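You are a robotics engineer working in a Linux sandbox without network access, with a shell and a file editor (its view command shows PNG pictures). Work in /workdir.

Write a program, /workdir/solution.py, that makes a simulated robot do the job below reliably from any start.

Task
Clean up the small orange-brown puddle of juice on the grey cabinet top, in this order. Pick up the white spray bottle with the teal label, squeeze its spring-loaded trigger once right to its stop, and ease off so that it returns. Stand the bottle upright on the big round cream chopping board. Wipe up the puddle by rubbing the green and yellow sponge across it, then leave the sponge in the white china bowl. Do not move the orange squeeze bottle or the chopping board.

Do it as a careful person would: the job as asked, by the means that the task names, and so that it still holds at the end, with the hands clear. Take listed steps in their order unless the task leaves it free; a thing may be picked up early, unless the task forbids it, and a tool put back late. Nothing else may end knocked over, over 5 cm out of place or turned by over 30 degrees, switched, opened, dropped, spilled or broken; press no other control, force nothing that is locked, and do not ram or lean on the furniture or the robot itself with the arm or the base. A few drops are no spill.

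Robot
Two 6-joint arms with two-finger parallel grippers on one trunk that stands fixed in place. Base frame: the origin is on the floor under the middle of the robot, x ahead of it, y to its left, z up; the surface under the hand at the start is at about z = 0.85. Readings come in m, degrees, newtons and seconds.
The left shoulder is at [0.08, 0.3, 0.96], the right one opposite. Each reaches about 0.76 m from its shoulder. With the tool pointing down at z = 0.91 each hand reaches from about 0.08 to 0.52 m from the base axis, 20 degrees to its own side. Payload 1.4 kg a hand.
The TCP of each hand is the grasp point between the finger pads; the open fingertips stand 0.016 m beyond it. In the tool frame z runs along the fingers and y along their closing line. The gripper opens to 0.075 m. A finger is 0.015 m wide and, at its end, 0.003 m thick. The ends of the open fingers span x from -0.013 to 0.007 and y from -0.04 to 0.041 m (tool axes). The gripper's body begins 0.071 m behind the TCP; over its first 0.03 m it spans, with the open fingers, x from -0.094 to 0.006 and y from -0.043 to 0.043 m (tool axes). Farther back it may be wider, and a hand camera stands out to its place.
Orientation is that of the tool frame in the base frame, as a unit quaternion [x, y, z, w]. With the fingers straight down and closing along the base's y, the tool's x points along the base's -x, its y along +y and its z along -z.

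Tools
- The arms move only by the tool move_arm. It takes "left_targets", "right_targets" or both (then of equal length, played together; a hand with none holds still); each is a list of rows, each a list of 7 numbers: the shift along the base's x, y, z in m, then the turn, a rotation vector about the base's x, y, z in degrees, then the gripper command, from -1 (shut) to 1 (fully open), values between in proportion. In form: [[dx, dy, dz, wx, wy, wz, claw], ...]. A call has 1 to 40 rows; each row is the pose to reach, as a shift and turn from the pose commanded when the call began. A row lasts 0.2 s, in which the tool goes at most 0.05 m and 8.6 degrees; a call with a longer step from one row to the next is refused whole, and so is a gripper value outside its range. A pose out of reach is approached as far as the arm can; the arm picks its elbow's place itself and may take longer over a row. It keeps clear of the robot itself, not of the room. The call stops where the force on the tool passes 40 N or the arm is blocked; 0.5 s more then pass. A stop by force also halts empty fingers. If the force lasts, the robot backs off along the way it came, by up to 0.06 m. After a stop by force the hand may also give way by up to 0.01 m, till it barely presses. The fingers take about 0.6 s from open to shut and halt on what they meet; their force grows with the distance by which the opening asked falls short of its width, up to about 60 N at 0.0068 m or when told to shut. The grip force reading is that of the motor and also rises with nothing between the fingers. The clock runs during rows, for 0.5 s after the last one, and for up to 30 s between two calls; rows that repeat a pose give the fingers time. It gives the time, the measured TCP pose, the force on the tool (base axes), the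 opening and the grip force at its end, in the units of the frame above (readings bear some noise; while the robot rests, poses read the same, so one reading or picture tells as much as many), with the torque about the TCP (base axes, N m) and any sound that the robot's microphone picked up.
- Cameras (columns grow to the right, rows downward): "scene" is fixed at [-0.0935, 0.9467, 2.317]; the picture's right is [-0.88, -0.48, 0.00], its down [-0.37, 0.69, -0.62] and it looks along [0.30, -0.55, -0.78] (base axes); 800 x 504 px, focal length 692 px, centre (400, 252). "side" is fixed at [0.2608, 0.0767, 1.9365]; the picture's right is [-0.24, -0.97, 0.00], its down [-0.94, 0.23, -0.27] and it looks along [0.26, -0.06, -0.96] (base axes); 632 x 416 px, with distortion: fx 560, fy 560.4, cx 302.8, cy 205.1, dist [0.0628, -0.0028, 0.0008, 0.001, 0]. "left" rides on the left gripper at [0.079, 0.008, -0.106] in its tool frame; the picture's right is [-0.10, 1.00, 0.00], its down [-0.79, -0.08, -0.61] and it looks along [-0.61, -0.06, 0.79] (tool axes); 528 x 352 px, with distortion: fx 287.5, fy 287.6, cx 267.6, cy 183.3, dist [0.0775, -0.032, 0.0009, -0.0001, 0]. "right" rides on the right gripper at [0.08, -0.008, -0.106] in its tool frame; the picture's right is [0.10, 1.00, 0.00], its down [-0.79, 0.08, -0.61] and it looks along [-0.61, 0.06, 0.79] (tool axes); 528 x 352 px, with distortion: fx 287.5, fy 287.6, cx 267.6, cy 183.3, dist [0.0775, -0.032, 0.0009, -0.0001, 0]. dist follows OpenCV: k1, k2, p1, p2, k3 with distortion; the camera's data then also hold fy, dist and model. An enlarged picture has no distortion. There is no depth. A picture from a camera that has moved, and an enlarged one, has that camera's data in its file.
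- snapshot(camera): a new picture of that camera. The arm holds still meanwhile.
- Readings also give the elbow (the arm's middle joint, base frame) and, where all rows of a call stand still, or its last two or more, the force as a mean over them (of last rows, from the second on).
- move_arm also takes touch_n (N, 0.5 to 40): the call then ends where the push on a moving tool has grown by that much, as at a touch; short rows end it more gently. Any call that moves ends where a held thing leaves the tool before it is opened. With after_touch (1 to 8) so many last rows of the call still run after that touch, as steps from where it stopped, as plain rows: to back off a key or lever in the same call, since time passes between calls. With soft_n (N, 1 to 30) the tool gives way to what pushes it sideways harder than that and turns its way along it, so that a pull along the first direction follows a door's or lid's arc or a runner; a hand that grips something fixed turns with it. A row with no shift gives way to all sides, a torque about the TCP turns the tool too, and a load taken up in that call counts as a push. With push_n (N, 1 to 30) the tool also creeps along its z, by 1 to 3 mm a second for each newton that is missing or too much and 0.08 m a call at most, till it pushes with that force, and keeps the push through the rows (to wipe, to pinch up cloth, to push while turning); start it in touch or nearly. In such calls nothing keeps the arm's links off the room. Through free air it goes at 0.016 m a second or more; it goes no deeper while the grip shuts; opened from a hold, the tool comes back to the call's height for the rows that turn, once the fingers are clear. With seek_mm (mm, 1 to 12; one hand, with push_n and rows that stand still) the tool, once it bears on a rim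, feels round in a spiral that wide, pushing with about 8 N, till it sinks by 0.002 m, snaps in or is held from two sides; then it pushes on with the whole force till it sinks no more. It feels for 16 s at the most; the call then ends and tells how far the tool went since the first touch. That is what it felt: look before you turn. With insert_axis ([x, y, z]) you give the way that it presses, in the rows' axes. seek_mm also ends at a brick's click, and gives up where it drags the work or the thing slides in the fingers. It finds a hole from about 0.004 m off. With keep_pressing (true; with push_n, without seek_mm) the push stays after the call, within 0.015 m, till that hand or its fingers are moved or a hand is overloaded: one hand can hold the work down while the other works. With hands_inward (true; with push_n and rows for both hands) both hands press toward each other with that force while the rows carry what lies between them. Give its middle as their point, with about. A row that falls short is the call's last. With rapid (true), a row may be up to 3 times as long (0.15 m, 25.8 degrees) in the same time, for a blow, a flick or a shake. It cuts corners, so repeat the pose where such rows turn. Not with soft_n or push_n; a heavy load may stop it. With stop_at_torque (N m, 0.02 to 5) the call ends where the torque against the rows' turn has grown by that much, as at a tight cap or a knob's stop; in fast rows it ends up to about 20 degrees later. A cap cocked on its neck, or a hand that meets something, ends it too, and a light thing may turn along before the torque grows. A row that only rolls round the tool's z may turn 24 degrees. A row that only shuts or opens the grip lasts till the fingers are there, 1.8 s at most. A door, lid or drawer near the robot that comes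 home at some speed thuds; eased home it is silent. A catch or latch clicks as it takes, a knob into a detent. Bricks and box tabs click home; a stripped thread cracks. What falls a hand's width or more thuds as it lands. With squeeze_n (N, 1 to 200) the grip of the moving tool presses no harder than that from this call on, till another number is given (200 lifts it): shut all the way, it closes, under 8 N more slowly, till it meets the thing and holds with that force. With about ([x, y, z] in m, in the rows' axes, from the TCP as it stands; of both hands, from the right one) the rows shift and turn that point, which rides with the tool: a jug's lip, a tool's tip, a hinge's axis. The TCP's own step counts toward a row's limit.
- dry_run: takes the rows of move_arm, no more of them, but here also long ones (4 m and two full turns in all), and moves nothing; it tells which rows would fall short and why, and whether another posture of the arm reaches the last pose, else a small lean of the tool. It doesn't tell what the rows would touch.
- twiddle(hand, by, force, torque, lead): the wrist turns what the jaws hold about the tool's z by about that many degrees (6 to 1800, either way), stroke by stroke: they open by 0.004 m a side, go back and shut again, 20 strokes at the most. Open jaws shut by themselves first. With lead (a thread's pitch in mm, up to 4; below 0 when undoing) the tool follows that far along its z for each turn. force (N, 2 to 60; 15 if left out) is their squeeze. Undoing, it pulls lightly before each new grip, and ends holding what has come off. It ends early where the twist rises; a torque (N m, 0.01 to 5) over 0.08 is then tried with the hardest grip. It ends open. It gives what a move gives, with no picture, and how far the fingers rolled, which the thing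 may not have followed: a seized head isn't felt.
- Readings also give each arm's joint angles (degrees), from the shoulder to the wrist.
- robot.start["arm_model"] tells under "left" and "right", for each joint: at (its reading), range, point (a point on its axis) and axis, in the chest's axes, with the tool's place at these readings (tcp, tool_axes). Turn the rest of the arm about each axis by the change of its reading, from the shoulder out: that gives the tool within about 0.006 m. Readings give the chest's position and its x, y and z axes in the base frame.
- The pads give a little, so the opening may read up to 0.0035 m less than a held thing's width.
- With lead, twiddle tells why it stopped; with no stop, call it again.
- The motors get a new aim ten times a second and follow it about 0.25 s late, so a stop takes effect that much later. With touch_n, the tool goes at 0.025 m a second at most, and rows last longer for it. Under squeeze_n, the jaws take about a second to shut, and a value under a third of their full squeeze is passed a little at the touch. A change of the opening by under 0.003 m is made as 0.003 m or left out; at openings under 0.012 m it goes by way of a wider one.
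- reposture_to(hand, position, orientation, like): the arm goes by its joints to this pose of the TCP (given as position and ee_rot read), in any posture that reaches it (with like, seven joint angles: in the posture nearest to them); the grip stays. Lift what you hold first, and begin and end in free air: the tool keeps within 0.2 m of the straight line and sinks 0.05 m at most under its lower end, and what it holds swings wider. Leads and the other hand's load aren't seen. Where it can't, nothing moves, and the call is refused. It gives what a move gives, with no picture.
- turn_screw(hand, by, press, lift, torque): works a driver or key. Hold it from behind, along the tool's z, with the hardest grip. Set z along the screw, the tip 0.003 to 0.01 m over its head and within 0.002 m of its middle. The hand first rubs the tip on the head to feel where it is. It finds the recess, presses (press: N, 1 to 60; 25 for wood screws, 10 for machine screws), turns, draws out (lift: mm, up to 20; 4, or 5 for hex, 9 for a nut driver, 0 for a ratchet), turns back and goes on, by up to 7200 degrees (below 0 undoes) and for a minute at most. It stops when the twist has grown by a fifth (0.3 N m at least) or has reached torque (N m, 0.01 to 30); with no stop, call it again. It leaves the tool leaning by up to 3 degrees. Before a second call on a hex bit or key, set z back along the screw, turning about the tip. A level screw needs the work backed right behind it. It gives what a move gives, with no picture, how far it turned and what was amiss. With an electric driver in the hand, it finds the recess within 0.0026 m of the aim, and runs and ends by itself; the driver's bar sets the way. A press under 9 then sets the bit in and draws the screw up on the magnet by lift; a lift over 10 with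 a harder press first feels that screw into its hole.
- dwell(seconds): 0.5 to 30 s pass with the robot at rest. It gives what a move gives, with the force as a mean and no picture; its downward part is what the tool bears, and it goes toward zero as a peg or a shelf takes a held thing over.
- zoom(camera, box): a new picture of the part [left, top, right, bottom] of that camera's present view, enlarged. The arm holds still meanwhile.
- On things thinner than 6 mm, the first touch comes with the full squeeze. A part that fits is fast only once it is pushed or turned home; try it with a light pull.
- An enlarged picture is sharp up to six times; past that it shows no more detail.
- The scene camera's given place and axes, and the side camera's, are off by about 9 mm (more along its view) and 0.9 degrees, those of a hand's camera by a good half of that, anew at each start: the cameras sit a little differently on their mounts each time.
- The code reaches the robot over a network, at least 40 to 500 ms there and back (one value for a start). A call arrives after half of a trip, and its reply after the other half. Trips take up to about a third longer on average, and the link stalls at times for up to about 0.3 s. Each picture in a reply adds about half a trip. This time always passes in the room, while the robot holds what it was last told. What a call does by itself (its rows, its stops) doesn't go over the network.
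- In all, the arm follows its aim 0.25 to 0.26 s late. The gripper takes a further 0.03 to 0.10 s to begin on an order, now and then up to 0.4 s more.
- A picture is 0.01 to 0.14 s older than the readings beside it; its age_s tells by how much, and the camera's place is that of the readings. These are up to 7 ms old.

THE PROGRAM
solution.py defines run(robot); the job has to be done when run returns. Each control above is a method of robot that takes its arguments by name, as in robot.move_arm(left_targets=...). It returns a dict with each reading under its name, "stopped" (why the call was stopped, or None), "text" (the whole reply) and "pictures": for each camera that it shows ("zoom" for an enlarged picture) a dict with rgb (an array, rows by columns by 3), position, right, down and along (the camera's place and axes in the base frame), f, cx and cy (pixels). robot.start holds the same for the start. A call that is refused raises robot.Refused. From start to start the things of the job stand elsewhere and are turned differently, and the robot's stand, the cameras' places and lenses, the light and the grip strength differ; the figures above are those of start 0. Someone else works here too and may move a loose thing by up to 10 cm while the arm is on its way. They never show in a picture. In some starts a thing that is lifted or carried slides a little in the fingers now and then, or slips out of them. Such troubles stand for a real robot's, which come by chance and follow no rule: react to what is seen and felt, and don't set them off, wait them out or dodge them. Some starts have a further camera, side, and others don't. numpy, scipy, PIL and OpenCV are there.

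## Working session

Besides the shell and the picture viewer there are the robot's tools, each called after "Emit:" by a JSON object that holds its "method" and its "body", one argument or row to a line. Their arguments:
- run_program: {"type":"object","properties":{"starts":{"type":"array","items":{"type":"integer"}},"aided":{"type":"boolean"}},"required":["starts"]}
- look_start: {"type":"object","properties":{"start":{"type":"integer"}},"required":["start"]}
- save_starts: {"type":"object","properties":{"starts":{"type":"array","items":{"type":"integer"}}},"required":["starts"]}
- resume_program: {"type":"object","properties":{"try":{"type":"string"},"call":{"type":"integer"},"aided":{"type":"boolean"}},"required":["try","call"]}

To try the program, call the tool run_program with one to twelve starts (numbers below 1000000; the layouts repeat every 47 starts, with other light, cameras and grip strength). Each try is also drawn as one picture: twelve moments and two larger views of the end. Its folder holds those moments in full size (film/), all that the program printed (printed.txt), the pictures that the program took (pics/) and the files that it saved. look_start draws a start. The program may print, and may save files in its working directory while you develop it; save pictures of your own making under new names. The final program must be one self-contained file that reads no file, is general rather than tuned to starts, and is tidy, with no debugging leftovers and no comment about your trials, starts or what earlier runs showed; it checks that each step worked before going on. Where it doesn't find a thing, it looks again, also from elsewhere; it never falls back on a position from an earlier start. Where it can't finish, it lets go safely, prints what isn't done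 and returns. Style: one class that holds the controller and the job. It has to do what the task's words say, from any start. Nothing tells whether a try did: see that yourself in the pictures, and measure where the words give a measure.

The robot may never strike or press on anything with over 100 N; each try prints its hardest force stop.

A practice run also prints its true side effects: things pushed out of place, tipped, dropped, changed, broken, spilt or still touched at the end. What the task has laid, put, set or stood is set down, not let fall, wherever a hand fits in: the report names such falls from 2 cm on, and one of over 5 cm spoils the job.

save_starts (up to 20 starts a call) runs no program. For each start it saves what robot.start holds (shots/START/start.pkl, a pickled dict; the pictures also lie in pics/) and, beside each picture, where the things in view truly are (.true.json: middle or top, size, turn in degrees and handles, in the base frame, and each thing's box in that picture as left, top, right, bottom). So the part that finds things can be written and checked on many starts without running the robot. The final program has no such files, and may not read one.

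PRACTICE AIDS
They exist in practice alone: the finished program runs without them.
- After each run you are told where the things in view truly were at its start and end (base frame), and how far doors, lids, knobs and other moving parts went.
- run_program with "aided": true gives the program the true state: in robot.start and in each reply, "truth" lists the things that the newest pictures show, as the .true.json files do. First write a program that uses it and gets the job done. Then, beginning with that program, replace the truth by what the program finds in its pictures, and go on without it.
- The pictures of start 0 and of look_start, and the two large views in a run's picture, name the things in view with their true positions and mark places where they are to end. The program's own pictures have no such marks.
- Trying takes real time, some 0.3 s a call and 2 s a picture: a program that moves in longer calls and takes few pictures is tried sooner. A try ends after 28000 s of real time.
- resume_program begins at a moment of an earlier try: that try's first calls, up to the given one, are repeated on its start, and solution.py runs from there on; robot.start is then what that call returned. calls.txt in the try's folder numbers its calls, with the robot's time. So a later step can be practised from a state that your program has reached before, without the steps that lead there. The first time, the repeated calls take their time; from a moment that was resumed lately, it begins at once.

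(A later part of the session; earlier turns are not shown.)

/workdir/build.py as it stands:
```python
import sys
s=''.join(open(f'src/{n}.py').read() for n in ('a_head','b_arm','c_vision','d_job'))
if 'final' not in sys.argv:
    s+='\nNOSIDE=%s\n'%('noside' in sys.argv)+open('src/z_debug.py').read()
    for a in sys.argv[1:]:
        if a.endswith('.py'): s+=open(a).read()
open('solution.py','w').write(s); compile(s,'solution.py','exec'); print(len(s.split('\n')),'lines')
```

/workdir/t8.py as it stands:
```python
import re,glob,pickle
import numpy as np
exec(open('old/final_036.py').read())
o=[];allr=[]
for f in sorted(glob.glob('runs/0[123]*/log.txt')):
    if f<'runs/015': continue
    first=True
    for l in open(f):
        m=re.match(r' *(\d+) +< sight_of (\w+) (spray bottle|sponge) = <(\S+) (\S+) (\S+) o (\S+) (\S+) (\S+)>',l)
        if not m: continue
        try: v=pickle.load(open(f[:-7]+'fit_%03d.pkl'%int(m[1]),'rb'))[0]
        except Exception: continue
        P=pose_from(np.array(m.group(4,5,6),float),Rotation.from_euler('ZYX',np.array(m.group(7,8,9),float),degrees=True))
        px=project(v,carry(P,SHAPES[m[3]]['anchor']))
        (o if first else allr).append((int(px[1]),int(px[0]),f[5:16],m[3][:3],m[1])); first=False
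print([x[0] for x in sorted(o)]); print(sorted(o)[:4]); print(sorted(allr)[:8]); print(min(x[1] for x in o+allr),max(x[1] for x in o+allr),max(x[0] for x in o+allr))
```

Emit:
{"method": "run_program", "body": {
  "starts": [99,57,47,56,61,96],
  "aided": true
}}

```text
start 99: the program ran to its end; ended at 194 s after 96 calls; force stops 0; side effects: none; picture: runs/037_start99/film.png
truly, at the start (base frame, m): spray bottle middle [0.686, -0.057, 0.985], turned -153.0 degrees; spray bottle trigger middle [0.719, -0.041, 1.075], turned to -0.0 degrees (shut 0.0, open 20.0); chopping board middle [0.669, 0.189, 0.858], turned 88.0 degrees; sponge middle [0.552, -0.219, 0.866]; china bowl middle [0.748, -0.325, 0.878], turned 91.0 degrees; chilli squeeze bottle middle [0.521, -0.358, 0.956], turned 79.0 degrees; cabinet drawer middle [0.599, 0.233, 0.688], slid to 0.0 (shut 0.0, open 0.26); sink scraper middle [0.678, 0.496, 0.859], turned -88.0 degrees; freezer door middle [0.387, -0.665, 1.005], turned to 0.0 degrees (shut 0.0, open 110.0)
truly, at the end (base frame, m): spray bottle middle [0.604, 0.155, 1.001], turned -138.0 degrees; spray bottle trigger middle [0.631, 0.179, 1.092], turned to -0.0 degrees (shut 0.0, open 20.0); chopping board middle [0.669, 0.189, 0.858], turned 89.0 degrees; sponge middle [0.753, -0.323, 0.877]; china bowl middle [0.748, -0.325, 0.878], turned 91.0 degrees; chilli squeeze bottle middle [0.521, -0.358, 0.956], turned 79.0 degrees; spice jar middle [0.513, -0.478, 1.28], turned -118.0 degrees; spice jar middle [0.565, -0.446, 1.278], turned -115.0 degrees; spice jar lid middle [0.513, -0.478, 1.327], turned -118.0 degrees; spice jar middle [0.492, -0.54, 1.278], turned -132.0 degrees; spice jar lid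 middle [0.565, -0.446, 1.323], turned -115.0 degrees
truly, parts that move: spray bottle trigger turns from 0 (shut) to 20 (open) degrees: -0 at the start, -0 to 20 on the way, -0 at the end; cabinet drawer slides from 0 (shut) to 260 (open) mm: 0 at the start, 0 to 0 on the way, 0 at the end; freezer door turns from 0 (shut) to 110 (open) degrees: 0 at the start, 0 to 0 on the way, 0 at the end; tall cabinet door turns from 0 (shut) to 88 (open) degrees: 0 at the start, 0 to 0 on the way, 0 at the end
The job is done.

start 57: the program ran to its end; ended at 160 s after 81 calls; force stops 0; side effects: none; picture: runs/037_start57/film.png
truly, at the start (base frame, m): spray bottle middle [0.689, -0.007, 0.985], turned -175.0 degrees; spray bottle trigger middle [0.726, -0.004, 1.075], turned to -0.0 degrees (shut 0.0, open 20.0); chopping board middle [0.724, 0.287, 0.858], turned -98.0 degrees; sponge middle [0.535, -0.128, 0.867]; china bowl middle [0.707, -0.256, 0.878], turned -11.0 degrees; chilli squeeze bottle middle [0.524, -0.269, 0.956], turned -88.0 degrees; cabinet drawer middle [0.599, 0.283, 0.688], slid to 0.0 (shut 0.0, open 0.26); sink scraper middle [0.678, 0.546, 0.859], turned -88.0 degrees; freezer door middle [0.387, -0.615, 1.005], turned to 0.0 degrees (shut 0.0, open 110.0); tall cabinet door middle [0.494, -0.121, 0.466], turned to 0.0 degrees (shut 0.0, open 88.0)
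truly, at the end (base frame, m): spray bottle middle [0.713, 0.279, 1.001], turned 152.0 degrees; spray bottle trigger middle [0.745, 0.262, 1.092], turned to -0.0 degrees (shut 0.0, open 20.0); chopping board middle [0.724, 0.287, 0.858], turned -98.0 degrees; sponge middle [0.709, -0.256, 0.875]; china bowl middle [0.707, -0.255, 0.878], turned -12.0 degrees; chilli squeeze bottle middle [0.524, -0.269, 0.956], turned -88.0 degrees; spice jar middle [0.513, -0.428, 1.28], turned -118.0 degrees; spice jar middle [0.565, -0.396, 1.278], turned -115.0 degrees; spice jar lid middle [0.513, -0.428, 1.327], turned -118.0 degrees; spice jar middle [0.492, -0.49, 1.278], turned -132.0 degrees; freezer door middle [0.387, -0.615, 1.005], turned to 0.0 degrees (shut 0.0, open 110.0); spice jar lid middle [0.565, -0.396, 1.323], turned -115.0 degrees; spice jar lid middle [0.492, -0.49, 1.323], turned -132.0 degrees; spice jar middle [0.572, -0.472, 1.28], turned -120.0 degrees; spice jar middle [0.62, -0.433, 1.284], turned -110.0 degrees; spice jar middle [0.484, -0.567, 1.281], turned -138.0 degrees
truly, parts that move: spray bottle trigger turns from 0 (shut) to 20 (open) degrees: -0 at the start, -0 to 20 on the way, -0 at the end; cabinet drawer slides from 0 (shut) to 260 (open) mm: 0 at the start, 0 to 0 on the way, 0 at the end; freezer door turns from 0 (shut) to 110 (open) degrees: 0 at the start, 0 to 0 on the way, 0 at the end; tall cabinet door turns from 0 (shut) to 88 (open) degrees: 0 at the start, 0 to 0 on the way, 0 at the end; sink tap knob turns from 0 (shut) to 120 (open) degrees: 0 at the start, 0 to 0 on the way, 0 at the end
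The job is done.

start 47: the program ran to its end; ended at 185 s after 102 calls; force stops 0; side effects: none; picture: runs/037_start47/film.png
truly, at the start (base frame, m): spray bottle middle [0.597, -0.1, 0.985], turned 72.0 degrees; spray bottle trigger middle [0.586, -0.135, 1.075], turned to -0.0 degrees (shut 0.0, open 20.0); chopping board middle [0.566, 0.255, 0.858], turned 94.0 degrees; sponge middle [0.436, -0.216, 0.867]; china bowl middle [0.621, -0.266, 0.878], turned 85.0 degrees; chilli squeeze bottle middle [0.446, -0.342, 0.956], turned 25.0 degrees; cabinet drawer middle [0.499, 0.233, 0.688], slid to 0.0 (shut 0.0, open 0.26); sink scraper middle [0.578, 0.496, 0.859], turned -88.0 degrees; dish soap bottle middle [0.732, 0.532, 0.957], turned -40.0 degrees; spice jar middle [0.465, -0.446, 1.278], turned -115.0 degrees; spice jar middle [0.52, -0.483, 1.284], turned -110.0 degrees; freezer door middle [0.287, -0.665, 1.005], turned to 0.0 degrees (shut 0.0, open 110.0); spice jar middle [0.413, -0.478, 1.28], turned -118.0 degrees
truly, at the end (base frame, m): spray bottle middle [0.534, 0.199, 1.001], turned 49.0 degrees; spray bottle trigger middle [0.51, 0.171, 1.092], turned to -0.0 degrees (shut 0.0, open 20.0); chopping board middle [0.566, 0.255, 0.858], turned 94.0 degrees; sponge middle [0.624, -0.27, 0.877]; china bowl middle [0.621, -0.266, 0.878], turned 85.0 degrees; chilli squeeze bottle middle [0.446, -0.342, 0.956], turned 25.0 degrees; spice jar middle [0.465, -0.446, 1.278], turned -115.0 degrees; spice jar middle [0.413, -0.478, 1.28], turned -118.0 degrees; spice jar lid middle [0.465, -0.446, 1.323], turned -115.0 degrees; spice jar lid middle [0.413, -0.478, 1.327], turned -118.0 degrees; spice jar middle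 [0.392, -0.54, 1.278], turned -132.0 degrees; spice jar middle [0.472, -0.522, 1.28], turned -120.0 degrees; spice jar middle [0.52, -0.483, 1.284], turned -110.0 degrees; spice jar lid middle [0.392, -0.54, 1.323], turned -132.0 degrees; spice jar lid middle [0.472, -0.522, 1.327], turned -120.0 degrees; cabinet drawer middle [0.499, 0.233, 0.688], slid to 0.0 (shut 0.0, open 0.26)
truly, parts that move: spray bottle trigger turns from 0 (shut) to 20 (open) degrees: -0 at the start, -0 to 20 on the way, -0 at the end; cabinet drawer slides from 0 (shut) to 260 (open) mm: 0 at the start, 0 to 0 on the way, 0 at the end; freezer door turns from 0 (shut) to 110 (open) degrees: 0 at the start, 0 to 0 on the way, 0 at the end; tall cabinet door turns from 0 (shut) to 88 (open) degrees: 0 at the start, 0 to 0 on the way, 0 at the end
The spray bottle slipped out of the right hand.
The job is done.

start 56: the program ran to its end; ended at 153 s after 75 calls; force stops 0; side effects: none; picture: runs/037_start56/film.png
truly, at the start (base frame, m): spray bottle middle [0.635, -0.061, 0.985], turned -179.0 degrees; spray bottle trigger middle [0.671, -0.06, 1.075], turned to -0.0 degrees (shut 0.0, open 20.0); chopping board middle [0.64, 0.224, 0.858], turned 83.0 degrees; sponge middle [0.517, -0.194, 0.866]; china bowl middle [0.688, -0.262, 0.878], turned -116.0 degrees; chilli squeeze bottle middle [0.495, -0.287, 0.956], turned -83.0 degrees; cabinet drawer middle [0.549, 0.233, 0.688], slid to 0.0 (shut 0.0, open 0.26); sink scraper middle [0.628, 0.496, 0.859], turned -88.0 degrees; freezer door middle [0.337, -0.665, 1.005], turned to 0.0 degrees (shut 0.0, open 110.0)
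truly, at the end (base frame, m): spray bottle middle [0.585, 0.183, 1.001], turned -140.0 degrees; spray bottle trigger middle [0.613, 0.206, 1.092], turned to -0.0 degrees (shut 0.0, open 20.0); chopping board middle [0.64, 0.224, 0.858], turned 83.0 degrees; sponge middle [0.695, -0.264, 0.877]; china bowl middle [0.688, -0.262, 0.878], turned -117.0 degrees; chilli squeeze bottle middle [0.495, -0.287, 0.956], turned -83.0 degrees; spice jar middle [0.463, -0.478, 1.28], turned -118.0 degrees; spice jar middle [0.515, -0.446, 1.278], turned -115.0 degrees; spice jar lid middle [0.463, -0.478, 1.327], turned -118.0 degrees; spice jar lid middle [0.515, -0.446, 1.323], turned -115.0 degrees; spice jar middle [0.442, -0.54, 1.278], turned -132.0 degrees; spice jar lid middle [0.442, -0.54, 1.323], turned -132.0 degrees; spice jar middle [0.522, -0.522, 1.28], turned -120.0 degrees; spice jar middle [0.57, -0.483, 1.284], turned -110.0 degrees; freezer door middle [0.337, -0.665, 1.005], turned to 0.0 degrees (shut 0.0, open 110.0)
truly, parts that move: spray bottle trigger turns from 0 (shut) to 20 (open) degrees: -0 at the start, -0 to 20 on the way, -0 at the end; cabinet drawer slides from 0 (shut) to 260 (open) mm: 0 at the start, 0 to 0 on the way, 0 at the end; freezer door turns from 0 (shut) to 110 (open) degrees: 0 at the start, 0 to 0 on the way, 0 at the end; tall cabinet door turns from 0 (shut) to 88 (open) degrees: 0 at the start, 0 to 0 on the way, 0 at the end
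The job is done.

start 61: the program ran to its end; ended at 176 s after 84 calls; force stops 0; side effects: none; picture: runs/037_start61/film.png
truly, at the start (base frame, m): spray bottle middle [0.695, -0.046, 0.985], turned -168.0 degrees; spray bottle trigger middle [0.731, -0.038, 1.075], turned to -0.0 degrees (shut 0.0, open 20.0); chopping board middle [0.636, 0.255, 0.858], turned -78.0 degrees; sponge middle [0.532, -0.175, 0.867]; china bowl middle [0.738, -0.22, 0.878], turned 108.0 degrees; chilli squeeze bottle middle [0.532, -0.257, 0.956], turned 174.0 degrees; cabinet drawer middle [0.599, 0.283, 0.688], slid to 0.0 (shut 0.0, open 0.26); sink scraper middle [0.678, 0.546, 0.859], turned -88.0 degrees; freezer door middle [0.387, -0.615, 1.005], turned to 0.0 degrees (shut 0.0, open 110.0); tall cabinet door middle [0.494, -0.121, 0.466], turned to 0.0 degrees (shut 0.0, open 88.0)
truly, at the end (base frame, m): spray bottle middle [0.588, 0.202, 1.001], turned -139.0 degrees; spray bottle trigger middle [0.616, 0.226, 1.092], turned to -0.0 degrees (shut 0.0, open 20.0); chopping board middle [0.636, 0.255, 0.858], turned -78.0 degrees; sponge middle [0.738, -0.214, 0.877]; china bowl middle [0.735, -0.218, 0.878], turned 103.0 degrees; chilli squeeze bottle middle [0.532, -0.257, 0.956], turned 174.0 degrees; spice jar middle [0.513, -0.428, 1.28], turned -118.0 degrees; spice jar middle [0.565, -0.396, 1.278], turned -115.0 degrees; freezer door middle [0.387, -0.615, 1.005], turned to 0.0 degrees (shut 0.0, open 110.0); spice jar middle [0.492, -0.49, 1.278], turned -132.0 degrees; spice jar lid middle [0.513, -0.428, 1.327], turned -118.0 degrees; spice jar lid middle [0.565, -0.396, 1.323], turned -115.0 degrees; spice jar lid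 middle [0.492, -0.49, 1.323], turned -132.0 degrees
truly, parts that move: spray bottle trigger turns from 0 (shut) to 20 (open) degrees: -0 at the start, -0 to 20 on the way, -0 at the end; cabinet drawer slides from 0 (shut) to 260 (open) mm: 0 at the start, 0 to 0 on the way, 0 at the end; freezer door turns from 0 (shut) to 110 (open) degrees: 0 at the start, 0 to 0 on the way, 0 at the end; tall cabinet door turns from 0 (shut) to 88 (open) degrees: 0 at the start, 0 to 0 on the way, 0 at the end
The job is done.

start 96: the program ran to its end; ended at 160 s after 85 calls; force stops 0; side effects: none; picture: runs/037_start96/film.png
truly, at the start (base frame, m): spray bottle middle [0.575, -0.127, 0.985], turned -90.0 degrees; spray bottle trigger middle [0.575, -0.091, 1.075], turned to -0.0 degrees (shut 0.0, open 20.0); chopping board middle [0.535, 0.135, 0.858], turned -90.0 degrees; sponge middle [0.486, -0.267, 0.866]; china bowl middle [0.693, -0.295, 0.878], turned -77.0 degrees; chilli squeeze bottle middle [0.482, -0.384, 0.955], turned -176.0 degrees; cabinet drawer middle [0.499, 0.183, 0.688], slid to 0.0 (shut 0.0, open 0.26); sink scraper middle [0.578, 0.446, 0.859], turned -88.0 degrees; dish soap bottle middle [0.732, 0.482, 0.957], turned -40.0 degrees; tall cabinet door middle [0.394, -0.221, 0.466], turned to 0.0 degrees (shut 0.0, open 88.0); freezer door middle [0.287, -0.715, 1.005], turned to 0.0 degrees (shut 0.0, open 110.0); sink colander middle [0.525, 0.722, 0.818], turned -90.0 degrees
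truly, at the end (base frame, m): spray bottle middle [0.526, 0.128, 1.001], turned -64.0 degrees; spray bottle trigger middle [0.51, 0.161, 1.092], turned to -0.0 degrees (shut 0.0, open 20.0); chopping board middle [0.535, 0.135, 0.858], turned -90.0 degrees; sponge middle [0.698, -0.294, 0.877]; china bowl middle [0.693, -0.295, 0.878], turned -77.0 degrees; chilli squeeze bottle middle [0.482, -0.384, 0.955], turned -176.0 degrees; sink scraper middle [0.578, 0.446, 0.859], turned -88.0 degrees; spice jar middle [0.465, -0.496, 1.278], turned -115.0 degrees; spice jar middle [0.413, -0.528, 1.28], turned -118.0 degrees; cabinet drawer middle [0.499, 0.183, 0.688], slid to 0.0 (shut 0.0, open 0.26); spice jar lid middle [0.465, -0.496, 1.323], turned -115.0 degrees; spice jar lid middle [0.413, -0.528, 1.327], turned -118.0 degrees; spice jar middle [0.52, -0.533, 1.284], turned -110.0 degrees
truly, parts that move: spray bottle trigger turns from 0 (shut) to 20 (open) degrees: -0 at the start, -0 to 20 on the way, -0 at the end; cabinet drawer slides from 0 (shut) to 260 (open) mm: 0 at the start, 0 to 0 on the way, 0 at the end; tall cabinet door turns from 0 (shut) to 88 (open) degrees: 0 at the start, 0 to 0 on the way, 0 at the end; freezer door turns from 0 (shut) to 110 (open) degrees: 0 at the start, 0 to 0 on the way, 0 at the end
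The job is done.
```

```bash
cd /workdir; sed -i "s/if f<'runs\/015'/if f<'runs\/037'/" t8.py && python t8.py; grep -H "sight_of.*= None\|stopped in\|out of reach\|route NONE\|command_anew" runs/037*/log.txt | sed 's/  */ /g; s/runs\///; s/\/log.txt//; s/the commanded pose.*//' | cut -c1-230; for d in runs/037*; do echo $d $(grep -o "track [0-9.]*" $d/log.txt | cut -c8- | tr '\n' ' ') "| gap" $(grep -o "route gaps [-0-9. ]*" $d/log.txt | awk '{print $4}' | sort -n | head -1); done
```

```text
[43, 62, 71, 87, 115, 119]
[(43, 253, '037_start99', 'spr', '16'), (62, 248, '037_start57', 'spr', '16'), (71, 261, '037_start47', 'spr', '16'), (87, 288, '037_start56', 'spr', '14')]
[(44, 245, '037_start96', 'spr', '30'), (48, 269, '037_start56', 'spr', '16'), (49, 256, '037_start57', 'spr', '18'), (51, 267, '037_start99', 'spr', '18'), (54, 252, '037_start56', 'spr', '24'), (54, 276, '037_start61', 'spr', '18'), (58, 256, '037_start99', 'spr', '20'), (59, 268, '037_start47', 'spr', '45')]
228 304 203
037_start47: 24 . 59.1 r 12 <0.6079 -0.0976 1.1850 t 47 2 -5> e [ 5 1 35] dq [ 0. -1.8 2.5 -10.5 -0. -0.2] F8 lag30 w 0.0 42.9 ['stopped in row 10 (right hand): the held thing left the tool; 
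runs/037_start47 .82 .80 .83 .81 .81 .81 .76 .72 .74 .70 .75 .74 .75 .74 .75 .95 .96 .90 .89 | gap 0.026
runs/037_start56 .85 .77 .77 .78 .79 .78 .65 .79 .76 .91 .92 .92 | gap 0.026
runs/037_start57 .82 .80 .81 .79 .83 .81 .77 .67 .67 .76 .83 .95 .94 .92 | gap 0.008
runs/037_start61 .79 .78 .75 .83 .79 .79 .71 .68 .81 .79 .90 .91 .90 | gap 0.006
runs/037_start96 .82 .79 .76 .73 .81 .67 .65 .71 .71 .63 .80 .96 .93 .93 | gap 0.031
runs/037_start99 .92 .78 .76 .77 .77 .80 .84 .80 .71 .81 .82 .87 .91 .90 .90 .90 .88 | gap 0.025
```

```bash
cd /workdir && python build.py final && cp solution.py old/final_038.py && rm -rf old/src_038 && cp -r src old/src_038 && wc solution.py && python -c "import ast;ast.parse(open('solution.py').read())" && grep -n -i -E "truth|debug|open\(|imwrite|start [0-9]|trial" solution.py | head -20; cat ba.py
```

```text
1560 lines
 1559  9448 81945 solution.py
865:            trials = np.repeat(best[None], 80, axis=0)
866:            trials[1:, 1:3] += spread * self.random.normal(size=(79, 1, 6))
867:            trials[1:, 1:3] += spread * self.random.normal(size=(79, 2, 6)) / 2
868:            trials[:, 1:3] = np.clip(trials[:, 1:3], LOWEST + 3, HIGHEST - 3)
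869:            best = trials[rate(trials, 12)[0].argmin()]
import sys,glob,json,numpy as np,cv2
tiles=[]
for r in sorted(glob.glob(f'runs/{sys.argv[1]}*')):
    z=sorted(glob.glob(r+'/pics/*zoom.png')); J=[json.load(open(p[:-4]+'.json')) for p in z]
    same=[i for i,j in enumerate(J) if j['position']==J[0]['position'] and abs(j['f']/J[0]['f']-1)<.12]
    col=[]
    for i in (0,same[-1]):
        j=J[i]; l=(np.array([.57,-.07,.92])-j['position'])@np.array([j['right'],j['down'],j['along']]).T
        c=(j['cx']+j['f']*l[0]/l[2],j['cy']+j['f']*l[1]/l[2]); s=int(j['f']*.56/l[2])
        im=cv2.resize(cv2.getRectSubPix(cv2.imread(z[i]),(s,s),c),(320,320),interpolation=cv2.INTER_AREA)
        cv2.putText(im,r[9:],(2,14),0,.5,(0,255,255),1); col.append(im)
    tiles.append(np.vstack(col))
while len(tiles)%6: tiles.append(0*tiles[0])
cv2.imwrite('v/a.png',np.vstack([np.hstack(tiles[i:i+6]) for i in range(0,len(tiles),6)]))
```

```bash
cd /workdir && sed -n 1,520p solution.py
```

```text
"""Squeeze a spray bottle, stand it on a board, wipe up a puddle and put the sponge in a bowl.

Lengths are in metres, angles in degrees and forces in newtons. A pose is a 4 x 4 matrix; most
helpers also take stacks of them. The fixed cameras give the layout, and every grasp is then
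guided by the camera on that hand.
"""
import re
from itertools import chain, product

import cv2
import numpy as np
from numpy.linalg import inv, norm
from scipy.ndimage import map_coordinates
from scipy.spatial import ConvexHull
from scipy.spatial.transform import Rotation

X, Y, Z = range(3)
HANDS = ("left", "right")
OTHER = {"left": "right", "right": "left"}
TOP = 0.85                                  # height of the cabinet top
AREA = ((0.37, 0.90), (-0.50, 0.50))        # the part of it in front of the robot
OPEN = 0.075                                # widest opening of a gripper
BOARD_RADIUS, BOARD_HEIGHT = 0.178, 0.016
BOWL_RADIUS, BOWL_HEIGHT = 0.079, 0.056


# ---------------------------------------------------------------- poses

def shift(x=0.0, y=0.0, z=0.0):
    offset = np.stack(np.broadcast_arrays(x, y, z), axis=-1)
    pose = np.tile(np.eye(4), offset.shape[:-1] + (1, 1))
    pose[..., :3, 3] = offset
    return pose


def turn(axis, degrees):
    angle, a, b = np.radians(degrees), (axis + 1) % 3, (axis + 2) % 3
    pose = np.tile(np.eye(4), np.shape(angle) + (1, 1))
    pose[..., a, a] = pose[..., b, b] = np.cos(angle)
    pose[..., b, a], pose[..., a, b] = np.sin(angle), -np.sin(angle)
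    return pose


def pose_from(position, rotation):
    pose = shift(*np.transpose(position))
    pose[..., :3, :3] = rotation.as_matrix()
    return pose


def pointing(heading, pitch, lean=0.0):
    """Tool orientation that faces `heading`, dips by `pitch` and leans sideways by `lean`."""
    return turn(Z, heading) @ turn(X, lean) @ turn(Y, 90.0 + pitch)


def place_of(pose):
    return pose[..., :3, 3]


def rotation_of(pose):
    return Rotation.from_matrix(pose[..., :3, :3])


def heading_of(pose):
    return np.degrees(np.arctan2(pose[..., 1, 0], pose[..., 0, 0]))


def tilt_of(pose):
    return np.degrees(np.arccos(np.clip(pose[..., 2, 2], -1, 1)))


def carry(pose, points):
    """Points given in the frame of `pose`, expressed in the outer frame."""
    origin = place_of(pose) if np.ndim(points) == 1 else place_of(pose)[..., None, :]
    return points @ np.swapaxes(pose[..., :3, :3], -1, -2) + origin


def apart(a, b):
    """Distance and angle between poses."""
    cosine = ((a[..., :3, :3] * b[..., :3, :3]).sum(axis=(-1, -2)) - 1) / 2
    return norm(place_of(a) - place_of(b), axis=-1), np.degrees(np.arccos(np.clip(cosine, -1, 1)))


def between(a, b, step, angle_step):
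    """Poses on the straight way from a to b, without a."""
    distance, angle = apart(a, b)
    count = int(max(1, np.ceil(distance / step), np.ceil(angle / angle_step)))
    share = np.arange(1, count + 1)[:, None] / count
    swing = (rotation_of(b) * rotation_of(a).inv()).as_rotvec()
    return pose_from(place_of(a) + share * (place_of(b) - place_of(a)),
                     Rotation.from_rotvec(share * swing) * rotation_of(a))


def combinations(*ranges):
    """One flat array for each range; together they list every combination of values."""
    return [grid.ravel() for grid in np.meshgrid(*ranges, indexing="ij")]


def cheapest(cost, count=None):
    """Indices of the lowest finite costs, in rising order."""
    return np.argsort(cost)[:np.isfinite(cost).sum()][:count]


def ramp(value, low, high):
    return np.clip((value - low) / (high - low), 0, 1)


# ---------------------------------------------------------------- the arms

# Joints: swing, shoulder, elbow, wrist pitch, wrist yaw, wrist roll.
BASES = {"left": np.array([0.06, 0.3, 0.96]), "right": np.array([0.06, -0.3, 0.96])}
UPPER_ARM, FOREARM, WRIST, TOOL = 0.264, np.array([-0.06, 0.0, 0.245]), 0.074, np.array([0.044, 0.0, 0.1663])
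LOWEST = np.array([-100.0, -86.0, 25.0, -87.0, -87.0, -116.0])
HIGHEST = np.array([100.0, 116.0, 172.0, 87.0, 87.0, 116.0])
STIFFNESS = np.radians([80.0, 80.0, 80.0, 10.0, 10.0, 10.0])    # N m for each degree of deflection
FRICTION = np.array([0.2, 0.6, 0.55, 0.4, 0.25, 0.25])          # degrees by which a joint trails

# Spheres (x, y, z, radius) that cover the upper arm, forearm, wrist and gripper, each in its frame.
LINK_SPHERES = [
    [(0, 0, z, 0.04) for z in (0.07, 0.12, 0.17, 0.22)],
    [(0, 0, 0, 0.045), (-0.035, 0, 0.03, 0.04)] + [(-0.06, 0, z, 0.032) for z in (0.07, 0.11, 0.15, 0.2)],
    [(0, 0, 0, 0.04), (-0.045, 0, 0.03, 0.035), (-0.057, 0, 0.074, 0.038)],
    [(-0.044, 0, z, 0.033) for z in (-0.11, -0.14, -0.17)]
    + [(x, y, -0.08, 0.019) for x in (-0.01, -0.044, -0.078) for y in (-0.04, 0, 0.04)]
    + [(x, 0, -0.12, 0.014) for x in (0.0, 0.025, 0.05)] + [(0.085, 0, -0.118, 0.025)]]
FROM_WRIST = slice(len(LINK_SPHERES[0]) + len(LINK_SPHERES[1]), None)
FINGER_SPHERES = [(0, 0.002, 0.01, 0.007), (-0.001, 0.004, -0.006, 0.008), (-0.018, 0.004, -0.006, 0.008),
                  (-0.003, 0.006, -0.027, 0.01), (-0.036, 0.006, -0.027, 0.01),
                  (-0.005, 0.008, -0.05, 0.012), (-0.032, 0.008, -0.05, 0.012), (-0.06, 0.008, -0.05, 0.012)]


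def link_poses(hand, joints):
    swing, shoulder, elbow, pitch, yaw, roll = np.moveaxis(joints, -1, 0)
    upper = shift(*BASES[hand]) @ turn(Z, swing) @ shift(0.02) @ turn(Y, shoulder)
    fore = upper @ shift(z=UPPER_ARM) @ turn(Y, elbow)
    wrist = fore @ shift(*FOREARM) @ turn(Y, pitch)
    return upper, fore, wrist, wrist @ shift(z=WRIST) @ turn(X, yaw) @ turn(Z, roll) @ shift(*TOOL)


def tool_pose(hand, joints):
    return link_poses(hand, joints)[-1]


def joints_for(hand, tool):
    """Joint angles for tool poses; out of reach, the elbow comes out beyond its limit."""
    x, y, z = np.moveaxis(carry(tool, -TOOL) - BASES[hand], -1, 0)
    swing = np.arctan2(y, x)
    local = turn(Z, -np.degrees(swing)) @ tool
    pitch = np.arctan2(local[..., 0, 2], local[..., 2, 2]) % (2 * np.pi)
    out, up = np.hypot(x, y) - 0.02 - WRIST * np.sin(pitch), z - WRIST * np.cos(pitch)
    fore = norm(FOREARM)
    bend = np.arccos(np.clip((out ** 2 + up ** 2 - UPPER_ARM ** 2 - fore ** 2) / (2 * UPPER_ARM * fore), -1, 1))
    shoulder = np.arctan2(out, up) - np.arctan2(fore * np.sin(bend), UPPER_ARM + fore * np.cos(bend))
    elbow = bend - np.arctan2(FOREARM[0], FOREARM[2])
    yaw, roll = -np.arcsin(np.clip(local[..., 1, 2], -1, 1)), np.arctan2(local[..., 1, 0], local[..., 1, 1])
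    return np.degrees(np.stack([swing, shoulder, elbow, pitch - shoulder - elbow, yaw, roll], axis=-1))


def sag(hand, joints, load):
    """Extra command with which the soft joints bear a downward force at the TCP."""
    nudged = tool_pose(hand, joints[..., None, :] + 0.01 * np.eye(6))[..., 2, 3]
    lever = (nudged - tool_pose(hand, joints)[..., None, 2, 3]) / np.radians(0.01)
    return lever * np.asarray(load)[..., None] / STIFFNESS


def slack(joints):
    """Degrees left to the nearest joint limit."""
    return np.minimum(joints - LOWEST, HIGHEST - joints).min(axis=-1)


def within_limits(joints, give):
    """Postures kept to the limits, the elbow's widened by `give`; a stretched arm is drawn in along its line."""
    over = np.maximum(LOWEST[2] - give - joints[..., 2:3], 0)
    return np.clip(joints + over * (0, -0.49, 1, -0.51, 0, 0), LOWEST - (0, 0, give, 0, 0, 0), HIGHEST)


def strain(joints):
    """Cost of a posture: it grows near the joint limits and as the arm stretches."""
    cost = ramp(slack(joints), 12, 0) ** 2 + ramp(joints[..., 2], 60, 25) ** 2
    return np.where(slack(joints) < 0, np.inf, cost)


def arm_spheres(hand, joints, opening=OPEN, held=()):
    """Centres and radii of the spheres that cover an arm and what it holds."""
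    fingers = [(x, side * (opening / 2 + y), z, r) for x, y, z, r in FINGER_SPHERES for side in (-1, 1)]
    groups = [np.array(group) for group in LINK_SPHERES[:3] + [LINK_SPHERES[3] + fingers + list(held)]]
    centres = [carry(pose, group[:, :3]) for pose, group in zip(link_poses(hand, joints), groups)]
    return np.concatenate(centres, axis=-2), np.vstack(groups)[:, 3]


def solid_distance(solid, points):
    """Signed distance to a solid (pose, half sizes, radius of its upright edges)."""
    pose, half, corner = solid
    x, y, z = np.moveaxis(np.abs((points - place_of(pose)) @ pose[:3, :3]) - half, -1, 0)

    def joined(a, b):
        return np.sqrt(np.maximum(a, 0) ** 2 + np.maximum(b, 0) ** 2) + np.minimum(np.maximum(a, b), 0)

    return joined(joined(x + corner, y + corner) - corner, z)


def sphere_gap(first, second):
    """Smallest gap between two sets of spheres."""
    (a, a_radii), (b, b_radii) = first, second
    squares = (a ** 2).sum(-1)[..., None] + (b ** 2).sum(-1)[..., None, :] - 2 * a @ np.swapaxes(b, -1, -2)
    return (np.sqrt(np.maximum(squares, 0)) - a_radii[:, None] - b_radii).min(axis=(-1, -2))


def block(low, high):
    low, high = np.array(low), np.array(high)
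    return shift(*(low + high) / 2), (high - low) / 2, 0.0


# ---------------------------------------------------------------- shapes of the things

def circle(radius, count):
    angle = np.linspace(0, 2 * np.pi, count, endpoint=False)
    return radius * np.column_stack([np.cos(angle), np.sin(angle)])


def lathe(*rings, sides=24, power=1.0):
    """Vertices of a convex solid from rings (z, half length[, half width])."""
    unit = np.sign(circle(1, sides)) * np.abs(circle(1, sides)) ** power
    return np.vstack([np.column_stack([unit * (r[1], r[-1]), np.full(sides, r[0])]) for r in rings])


def disc(middle, radius):
    """Points spread evenly over a level disc."""
    return middle + lathe(*((0.0, radius * np.sqrt(share)) for share in (0.1, 0.3, 0.5, 0.7, 0.9)))


def slab(profile, half_width):
    """Vertices of a convex solid from its outline (x, z)."""
    return np.array([(x, y, z) for x, z in profile for y in (-half_width, half_width)])


def pad(half_length, half_width, half_height, corner):
    """Vertices of a box with rounded upright edges."""
    post = lathe((-half_height, corner), (half_height, corner), sides=12)
    return np.vstack([post + (a * (half_length - corner), b * (half_width - corner), 0)
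                      for a, b in product((-1, 1), repeat=2)])


def finger(side, opening, length, margin=0.0):
    """Vertices of the end of one wedge-shaped finger in the tool frame."""
    return np.array([(x, side * (opening / 2 + y), 0.016 + margin - back) for back in (0.0, length)
                     for x in (0.006 + margin, -0.006 - back - margin)
                     for y in (-margin, 0.003 + 0.24 * back + margin)])


# Each shape lists convex parts with their colours, the colour whose outline is fitted, the point
# by which it is placed in a picture, the size of a pixel and the headings for a search, the poses
# in which it rests on a surface and spheres (x, y, z, radius) that cover it.
BOTTLE, SPONGE, SAUCE, BOWL, BOARD = "spray bottle", "sponge", "squeeze bottle", "bowl", "board"
SHAPES = {
    BOARD: dict(
        colour="cream", anchor=np.array([0, 0, BOARD_HEIGHT]), grain=0.005, headings=[0], rests=[shift()],
        spheres=[],
        parts=[("cream", lathe((0.010, BOARD_RADIUS), (BOARD_HEIGHT, BOARD_RADIUS), sides=48))]),
    BOTTLE: dict(
        colour="teal", anchor=np.array([0, 0, 0.22]), grain=0.002, headings=range(0, 360, 15), rests=[shift()],
        spheres=[(x, 0, z, 0.031) for x in (-0.023, 0.023) for z in (0.03, 0.07, 0.11)]
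        + [(0, 0, 0.155, 0.028), (0, 0, 0.2, 0.018), (0, 0, 0.226, 0.016)]
        + [(0.04, 0, 0.218, 0.012), (-0.028, 0, 0.24, 0.012)]
        + [(x, 0, 0.254, 0.016) for x in (-0.022, 0.0, 0.022, 0.043)],
        parts=[("", lathe((0.0, 0.052, 0.029), (0.112, 0.052, 0.029), power=0.7)),
               ("white", lathe((0.112, 0.052, 0.029), (0.135, 0.044, 0.025), (0.185, 0.014, 0.0135))),
               ("white", lathe((0.185, 0.013), (0.212, 0.013))),
               ("teal", lathe((0.212, 0.016), (0.229, 0.016))),
               ("teal", lathe((0.229, 0.0105), (0.241, 0.0105))),
               ("white", slab([(-0.018, 0.240), (0.011, 0.241), (0.011, 0.268), (-0.020, 0.267)], 0.012)),
               ("white", slab([(0.011, 0.241), (0.044, 0.251), (0.044, 0.268), (0.011, 0.268)], 0.012)),
               ("white", slab([(-0.018, 0.240), (-0.020, 0.267), (-0.029, 0.262), (-0.038, 0.235),
                               (-0.034, 0.231)], 0.012)),
               ("teal", slab([(0.045, 0.252), (0.058, 0.252), (0.058, 0.266), (0.045, 0.266)], 0.008)),
               ("teal", slab([(0.031, 0.247), (0.039, 0.250), (0.0445, 0.224), (0.037, 0.224)], 0.0065)),
               ("teal", slab([(0.037, 0.224), (0.0445, 0.224), (0.042, 0.204), (0.037, 0.204)], 0.0065))]),
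    SAUCE: dict(
        colour="orange", anchor=np.array([0, 0, 0.09]), grain=0.003, headings=[0], rests=[shift()],
        spheres=[(0, 0, z, 0.029) for z in np.linspace(0.028, 0.153, 6)] + [(0, 0, 0.2, 0.012)],
        parts=[("orange", lathe((0.003, 0.026), (0.150, 0.026), (0.176, 0.022))),
               ("orange", lathe((0.176, 0.008), (0.211, 0.003)))]),
    SPONGE: dict(
        colour="sponge", anchor=np.zeros(3), grain=0.003, headings=range(0, 180, 15), rests=[shift(z=0.016)],
        spheres=[(x, y, 0, 0.018) for x in (-0.031, 0, 0.031) for y in (-0.015, 0.015)],
        parts=[("sponge", pad(0.046, 0.031, 0.015, 0.007))]),
    BOWL: dict(
        colour="pale", anchor=np.array([0, 0, BOWL_HEIGHT]), grain=0.004, headings=[0], rests=[shift()],
        spheres=[(x, y, 0.044, 0.013) for x, y in circle(0.07, 20)]
        + [(x, y, 0.012, 0.018) for x, y in circle(0.04, 6)],
        parts=[("pale", lathe((0.051, BOWL_RADIUS), (BOWL_HEIGHT, BOWL_RADIUS), sides=32))]),
}

# Two edges of an open finger, as its camera sees them: (x, y, z) in the tool frame.
FINGER_EDGES = [
    [(-0.0048, 0.0375, 0.0144), (-0.0162, 0.0375, 0.0024), (-0.0235, 0.0375, -0.0076), (-0.0313, 0.0375, -0.0196)],
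    [(0.006, 0.0395, 0.0144), (0.006, 0.0434, -0.0076), (0.006, 0.0475, -0.0196), (0.006, 0.0545, -0.0356)]]


def levelled(shape, pose, level):
    """The nearest pose in which a thing rests on a surface at this height."""
    rest = max(shape["rests"], key=lambda candidate: candidate[2, :3] @ pose[2, :3])
    offset, anchor = carry(rest, shape["anchor"]), carry(pose, shape["anchor"])
    return shift(*anchor[:2], level) @ turn(Z, heading_of(pose @ inv(rest))) @ shift(*-offset[:2]) @ rest


def spheres_of(name, pose):
    spheres = np.reshape(SHAPES[name]["spheres"], (-1, 4))
    return np.column_stack([carry(pose, spheres[:, :3]), spheres[:, 3]])


# ---------------------------------------------------------------- pictures

def make_view(picture, correction):
    """A picture without lens distortion, with its pinhole camera moved by the pose `correction`."""
    rgb, f = np.ascontiguousarray(picture["rgb"]), float(picture["f"])
    centre = np.array([picture["cx"], picture["cy"]]) - 0.5
    if picture.get("dist") is not None:
        lens = np.array([[f, 0, centre[0]], [0, picture.get("fy", f), centre[1]], [0, 0, 1]])
        square = np.array([[f, 0, centre[0]], [0, f, centre[1]], [0, 0, 1]])
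        maps = cv2.initUndistortRectifyMap(lens, np.asarray(picture["dist"], float), None, square,
                                           rgb.shape[1::-1], cv2.CV_32FC1)
        rgb = cv2.remap(rgb, *maps, cv2.INTER_LINEAR, borderMode=cv2.BORDER_REPLICATE)
    axes = np.array([picture["right"], picture["down"], picture["along"]], float) @ correction[:3, :3].T
    return dict(rgb=rgb, f=f, centre=centre, place=carry(correction, np.array(picture["position"], float)),
                axes=axes, grey=np.full(3, 140.0), arms=[], screens=np.zeros((0, 4)), covers=[], maps={})


def depth(view, points):
    return (points - view["place"]) @ view["axes"][2]


def project(view, points):
    local = (points - view["place"]) @ view["axes"].T
    return view["centre"] + view["f"] * local[..., :2] / np.maximum(local[..., 2:], 0.01)


def sight(view, pixels):
    """Directions through pixels, scaled to unit depth."""
    return (pixels - view["centre"]) / view["f"] @ view["axes"][:2] + view["axes"][2]


def on_level(view, pixels, height):
    rays = sight(view, pixels)
    return view["place"] + rays * (height - view["place"][2]) / np.minimum(rays[..., 2:], -1e-3)


def in_picture(view, pixels, border=0):
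    return np.all((pixels >= border) & (pixels <= np.array(view["rgb"].shape[1::-1]) - 1 - border), axis=-1)


def sample(image, pixels, order=1):
    return map_coordinates(image, [pixels[..., 1], pixels[..., 0]], order=order, mode="nearest")


def surface_grid(xs, ys, step):
    x, y = np.meshgrid(np.arange(*xs, step), np.arange(*ys, step), indexing="ij")
    return np.stack([x, y, np.full_like(x, TOP)], axis=-1)


def top_colour(view):
    """The colour in which this camera sees the grey top: the commonest dull colour there."""
    pixels = project(view, surface_grid((0.53, 0.72), (-0.30, -0.03), 0.003)).reshape(-1, 2)
    pixels = pixels[in_picture(view, pixels)].astype(int)
    colours = cv2.blur(view["rgb"], (3, 3))[pixels[:, 1], pixels[:, 0]].astype(float)
    colours = colours[(np.ptp(colours, axis=1) < 0.3 * colours.max(axis=1)) & (colours.mean(axis=1) > 70)]
    if len(colours) < 1000:
        return view["grey"]
    level = np.log(colours.mean(axis=1))
    near = np.abs(level - np.percentile(level, np.arange(15, 56, 3))[:, None]) < 0.07
    return colours[near[near.sum(axis=1).argmax()]].mean(axis=0)


def colour_cast(view, neutral):
    """The tint that the picture gives to pixels of colourless things."""
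    colours = view["rgb"][neutral] + 1.0
    colours = colours[colours.mean(axis=1) >= np.median(colours.mean(axis=1))]
    return np.median(colours / colours.mean(axis=1, keepdims=True), axis=0)


def colour_map(view, colour):
    """How well each pixel matches a named colour, from 0 to 1."""
    if colour not in view["maps"]:
        balanced = cv2.GaussianBlur((view["rgb"] / view["grey"]).astype(np.float32), (0, 0), 0.7)
        hue, saturation, value = cv2.split(cv2.cvtColor(balanced, cv2.COLOR_RGB2HSV))
        vivid = saturation * value / (value + 0.06)
        warmth = (balanced[..., 0] - balanced[..., 2]) / (value + 0.06)

        def hues(a, b, c, d):
            return ramp(hue, a, b) * ramp(hue, d, c)

        view["maps"][colour] = {
            "teal": lambda: hues(150, 163, 200, 212) * ramp(vivid, 0.1, 0.34),
            "white": lambda: ramp(value, 0.55, 0.9) * ramp(vivid, 0.3, 0.18),
            "sponge": lambda: np.maximum(hues(34, 40, 100, 110) * ramp(vivid, 0.2, 0.45),
                                         hues(70, 90, 158, 170) * ramp(vivid, 0.055, 0.19)),
            "orange": lambda: hues(8, 14, 36, 42) * ramp(vivid, 0.5, 0.7),
            "juice": lambda: hues(8, 16, 38, 44) * ramp(vivid, 0.06, 0.36) * ramp(value, 0.4, 0.6),
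            "grey": lambda: ramp(value, 0.4, 0.6) * ramp(value, 1.5, 1.25) * ramp(vivid, 0.16, 0.08),
            "pale": lambda: ramp(value, 0.75, 1.45) * ramp(vivid, 0.3, 0.15),
            "cream": lambda: ramp(value, 0.85, 1.45) * ramp(warmth, -0.02, 0.08),
        }[colour]().astype(np.float32)
    return view["maps"][colour]


def fill_hull(image, pixels, value):
    corners = np.round(np.clip(pixels, -4000, 4000) * 8).astype(np.int32)
    cv2.fillConvexPoly(image, cv2.convexHull(corners), int(value), shift=3)


def hidden_map(view, distance):
    """Pixels in which things at this depth are covered by the robot or by other things."""
    hidden = np.zeros(view["rgb"].shape[:2], np.uint8)
    centres, radii = view["screens"][:, :3], view["screens"][:, 3]
    for pixel, z, radius in zip(project(view, centres), depth(view, centres), radii):
        if 3 * radius < z < distance and np.abs(pixel).max() < 1e4:
            cv2.circle(hidden, (int(pixel[0]), int(pixel[1])), int(view["f"] * radius / z), 1, -1)
    for solid in view["covers"]:
        fill_hull(hidden, project(view, solid), 1)
    return hidden


def hidden_share(view, middle, radius):
    """How much of a level disc is covered or lies outside the picture."""
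    pixels = project(view, disc(middle, radius))
    return np.mean((sample(hidden_map(view, depth(view, middle)), pixels, 0) > 0) | ~in_picture(view, pixels))


def paint(view, parts, pose, size, corner=0.0, scale=1.0):
    """Picture that holds the number (from 1) of the foremost part in each pixel."""
    image = np.zeros(size, np.uint8)
    solids = [carry(pose, points) for _, points in parts]
    for index in np.argsort([-norm(solid.mean(axis=0) - view["place"]) for solid in solids]):
        fill_hull(image, (project(view, solids[index]) - corner) * scale, index + 1)
    return image


def slide(view, shape, poses, reach):
    """Slide the shape, drawn in each pose, over the picture; gives (score, pose, anchor pixel).

    All poses share the place of the anchor. The score is 1 for a perfect match.
    """
    anchor = carry(poses[0], shape["anchor"])
    middle, distance = project(view, anchor), depth(view, anchor)
    if distance < 0.05:
        return []
    colours = np.array([""] + [colour for colour, _ in shape["parts"]])
    extent = max(norm(points - shape["anchor"], axis=1).max()
                 for colour, points in shape["parts"] if colour == shape["colour"])
    half, play = int(1.25 * extent / shape["grain"]) + 5, int(reach / shape["grain"])
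    scale = distance / view["f"] / shape["grain"]
    steps = np.arange(-half - play, half + play + 1) / scale
    pixels = middle + np.stack(np.meshgrid(steps, steps), axis=-1)
    seen = in_picture(view, pixels).astype(np.float32)
    main = sample(colour_map(view, shape["colour"]), pixels) * seen
    if main.sum() < 20:
        return []
    seen *= 1 - sample(hidden_map(view, distance), pixels, 0)
    white = sample(colour_map(view, "white"), pixels)

    def mean_under(image, mask):
        mask = mask.astype(np.float32)
        known = cv2.matchTemplate(seen, mask, cv2.TM_CCORR)
        return cv2.matchTemplate(image * seen, mask, cv2.TM_CCORR) / (0.9 * known + 0.1 * mask.sum() + 1)

    found = []
    for pose in poses:
        drawn = paint(view, shape["parts"], pose, (2 * half + 1,) * 2, middle - half / scale, scale)
        inside = (colours == shape["colour"])[drawn].astype(np.uint8)
        around = cv2.dilate(inside, np.ones((9, 9), np.uint8)) - inside
        score = mean_under(main, inside) + mean_under(1 - main, around) - 1
        if "white" in colours and not view["covers"]:
            score -= 0.5 * mean_under(1 - white, (colours == "white")[drawn])
        row, column = np.unravel_index(score.argmax(), score.shape)
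        found.append((float(score[row, column]), pose, middle + (np.array([column, row]) - play) / scale))
    return found


def outline(view, shape, pose):
    """Points (in the shape's frame) on the visible border of its colour, and their normals in the picture."""
    points, normals, owners = [], [], []
    spacing = max(1.5, 0.6 * shape["grain"] * view["f"] / depth(view, carry(pose, shape["anchor"])))
    for index, (_, vertices) in enumerate(shape["parts"]):
        pixels = np.clip(project(view, carry(pose, vertices)), -2000, 2000)
        hull = cv2.convexHull(pixels.astype(np.float32), returnPoints=False)[:, 0]
        following = np.roll(hull, -1)
        edges = pixels[following] - pixels[hull]
        lengths = norm(edges, axis=1) + 1e-9
        ends = np.cumsum(lengths)
        along = np.arange(spacing / 2, ends[-1], spacing)
        edge = np.searchsorted(ends, along)
        share = ((ends[edge] - along) / lengths[edge])[:, None]
        points.append(share * vertices[hull[edge]] + (1 - share) * vertices[following[edge]])
        normals.append(edges[edge][:, ::-1] * (1, -1) / lengths[edge, None])
        owners.append(np.full(len(edge), index + 1))
    points, normals, owners = np.vstack(points), np.vstack(normals), np.concatenate(owners)
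    pixels = project(view, carry(pose, points))
    drawn = paint(view, shape["parts"], pose, view["rgb"].shape[:2])
    same = np.array([False] + [colour == shape["colour"] for colour, _ in shape["parts"]])
    keep = (in_picture(view, pixels, 10) & (sample(drawn, pixels - 1.5 * normals, 0) == owners)
            & (same[sample(drawn, pixels + 2.5 * normals, 0)] != same[owners]))
    return points[keep], np.where(same[owners, None], normals, -normals)[keep]


def edge_offsets(image, pixels, normals, reach, unit):
    """How far along each normal the image drops most steeply, and how clear that edge is."""
    offsets = np.linspace(-1, 1, 33) * (reach + 0.5) * unit
    profile = sample(image, pixels[:, None] + offsets[:, None] * normals[:, None])
    span = max(1, round(0.4 * unit / (offsets[1] - offsets[0])))
    offsets = offsets[span:-span]
    drop = np.maximum(profile[:, :-2 * span] - profile[:, 2 * span:], 0)
    peak = (drop * (1 - 0.4 * np.abs(offsets) / offsets[-1])).argmax(axis=1)
    mass = drop ** 2 * (np.abs(np.arange(len(offsets)) - peak[:, None]) <= 2 * span)
    return mass @ offsets / (mass.sum(axis=1) + 1e-9), ramp(drop.max(axis=1), 0.06, 0.3)


def fit_outline(view, shape, pose, spread):
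    """Pull the shape's outline onto the colour edges; gives the share that fits and the pose.

    `spread` tells how far the pose may be off: along x, y, z, then about them.
    """
```

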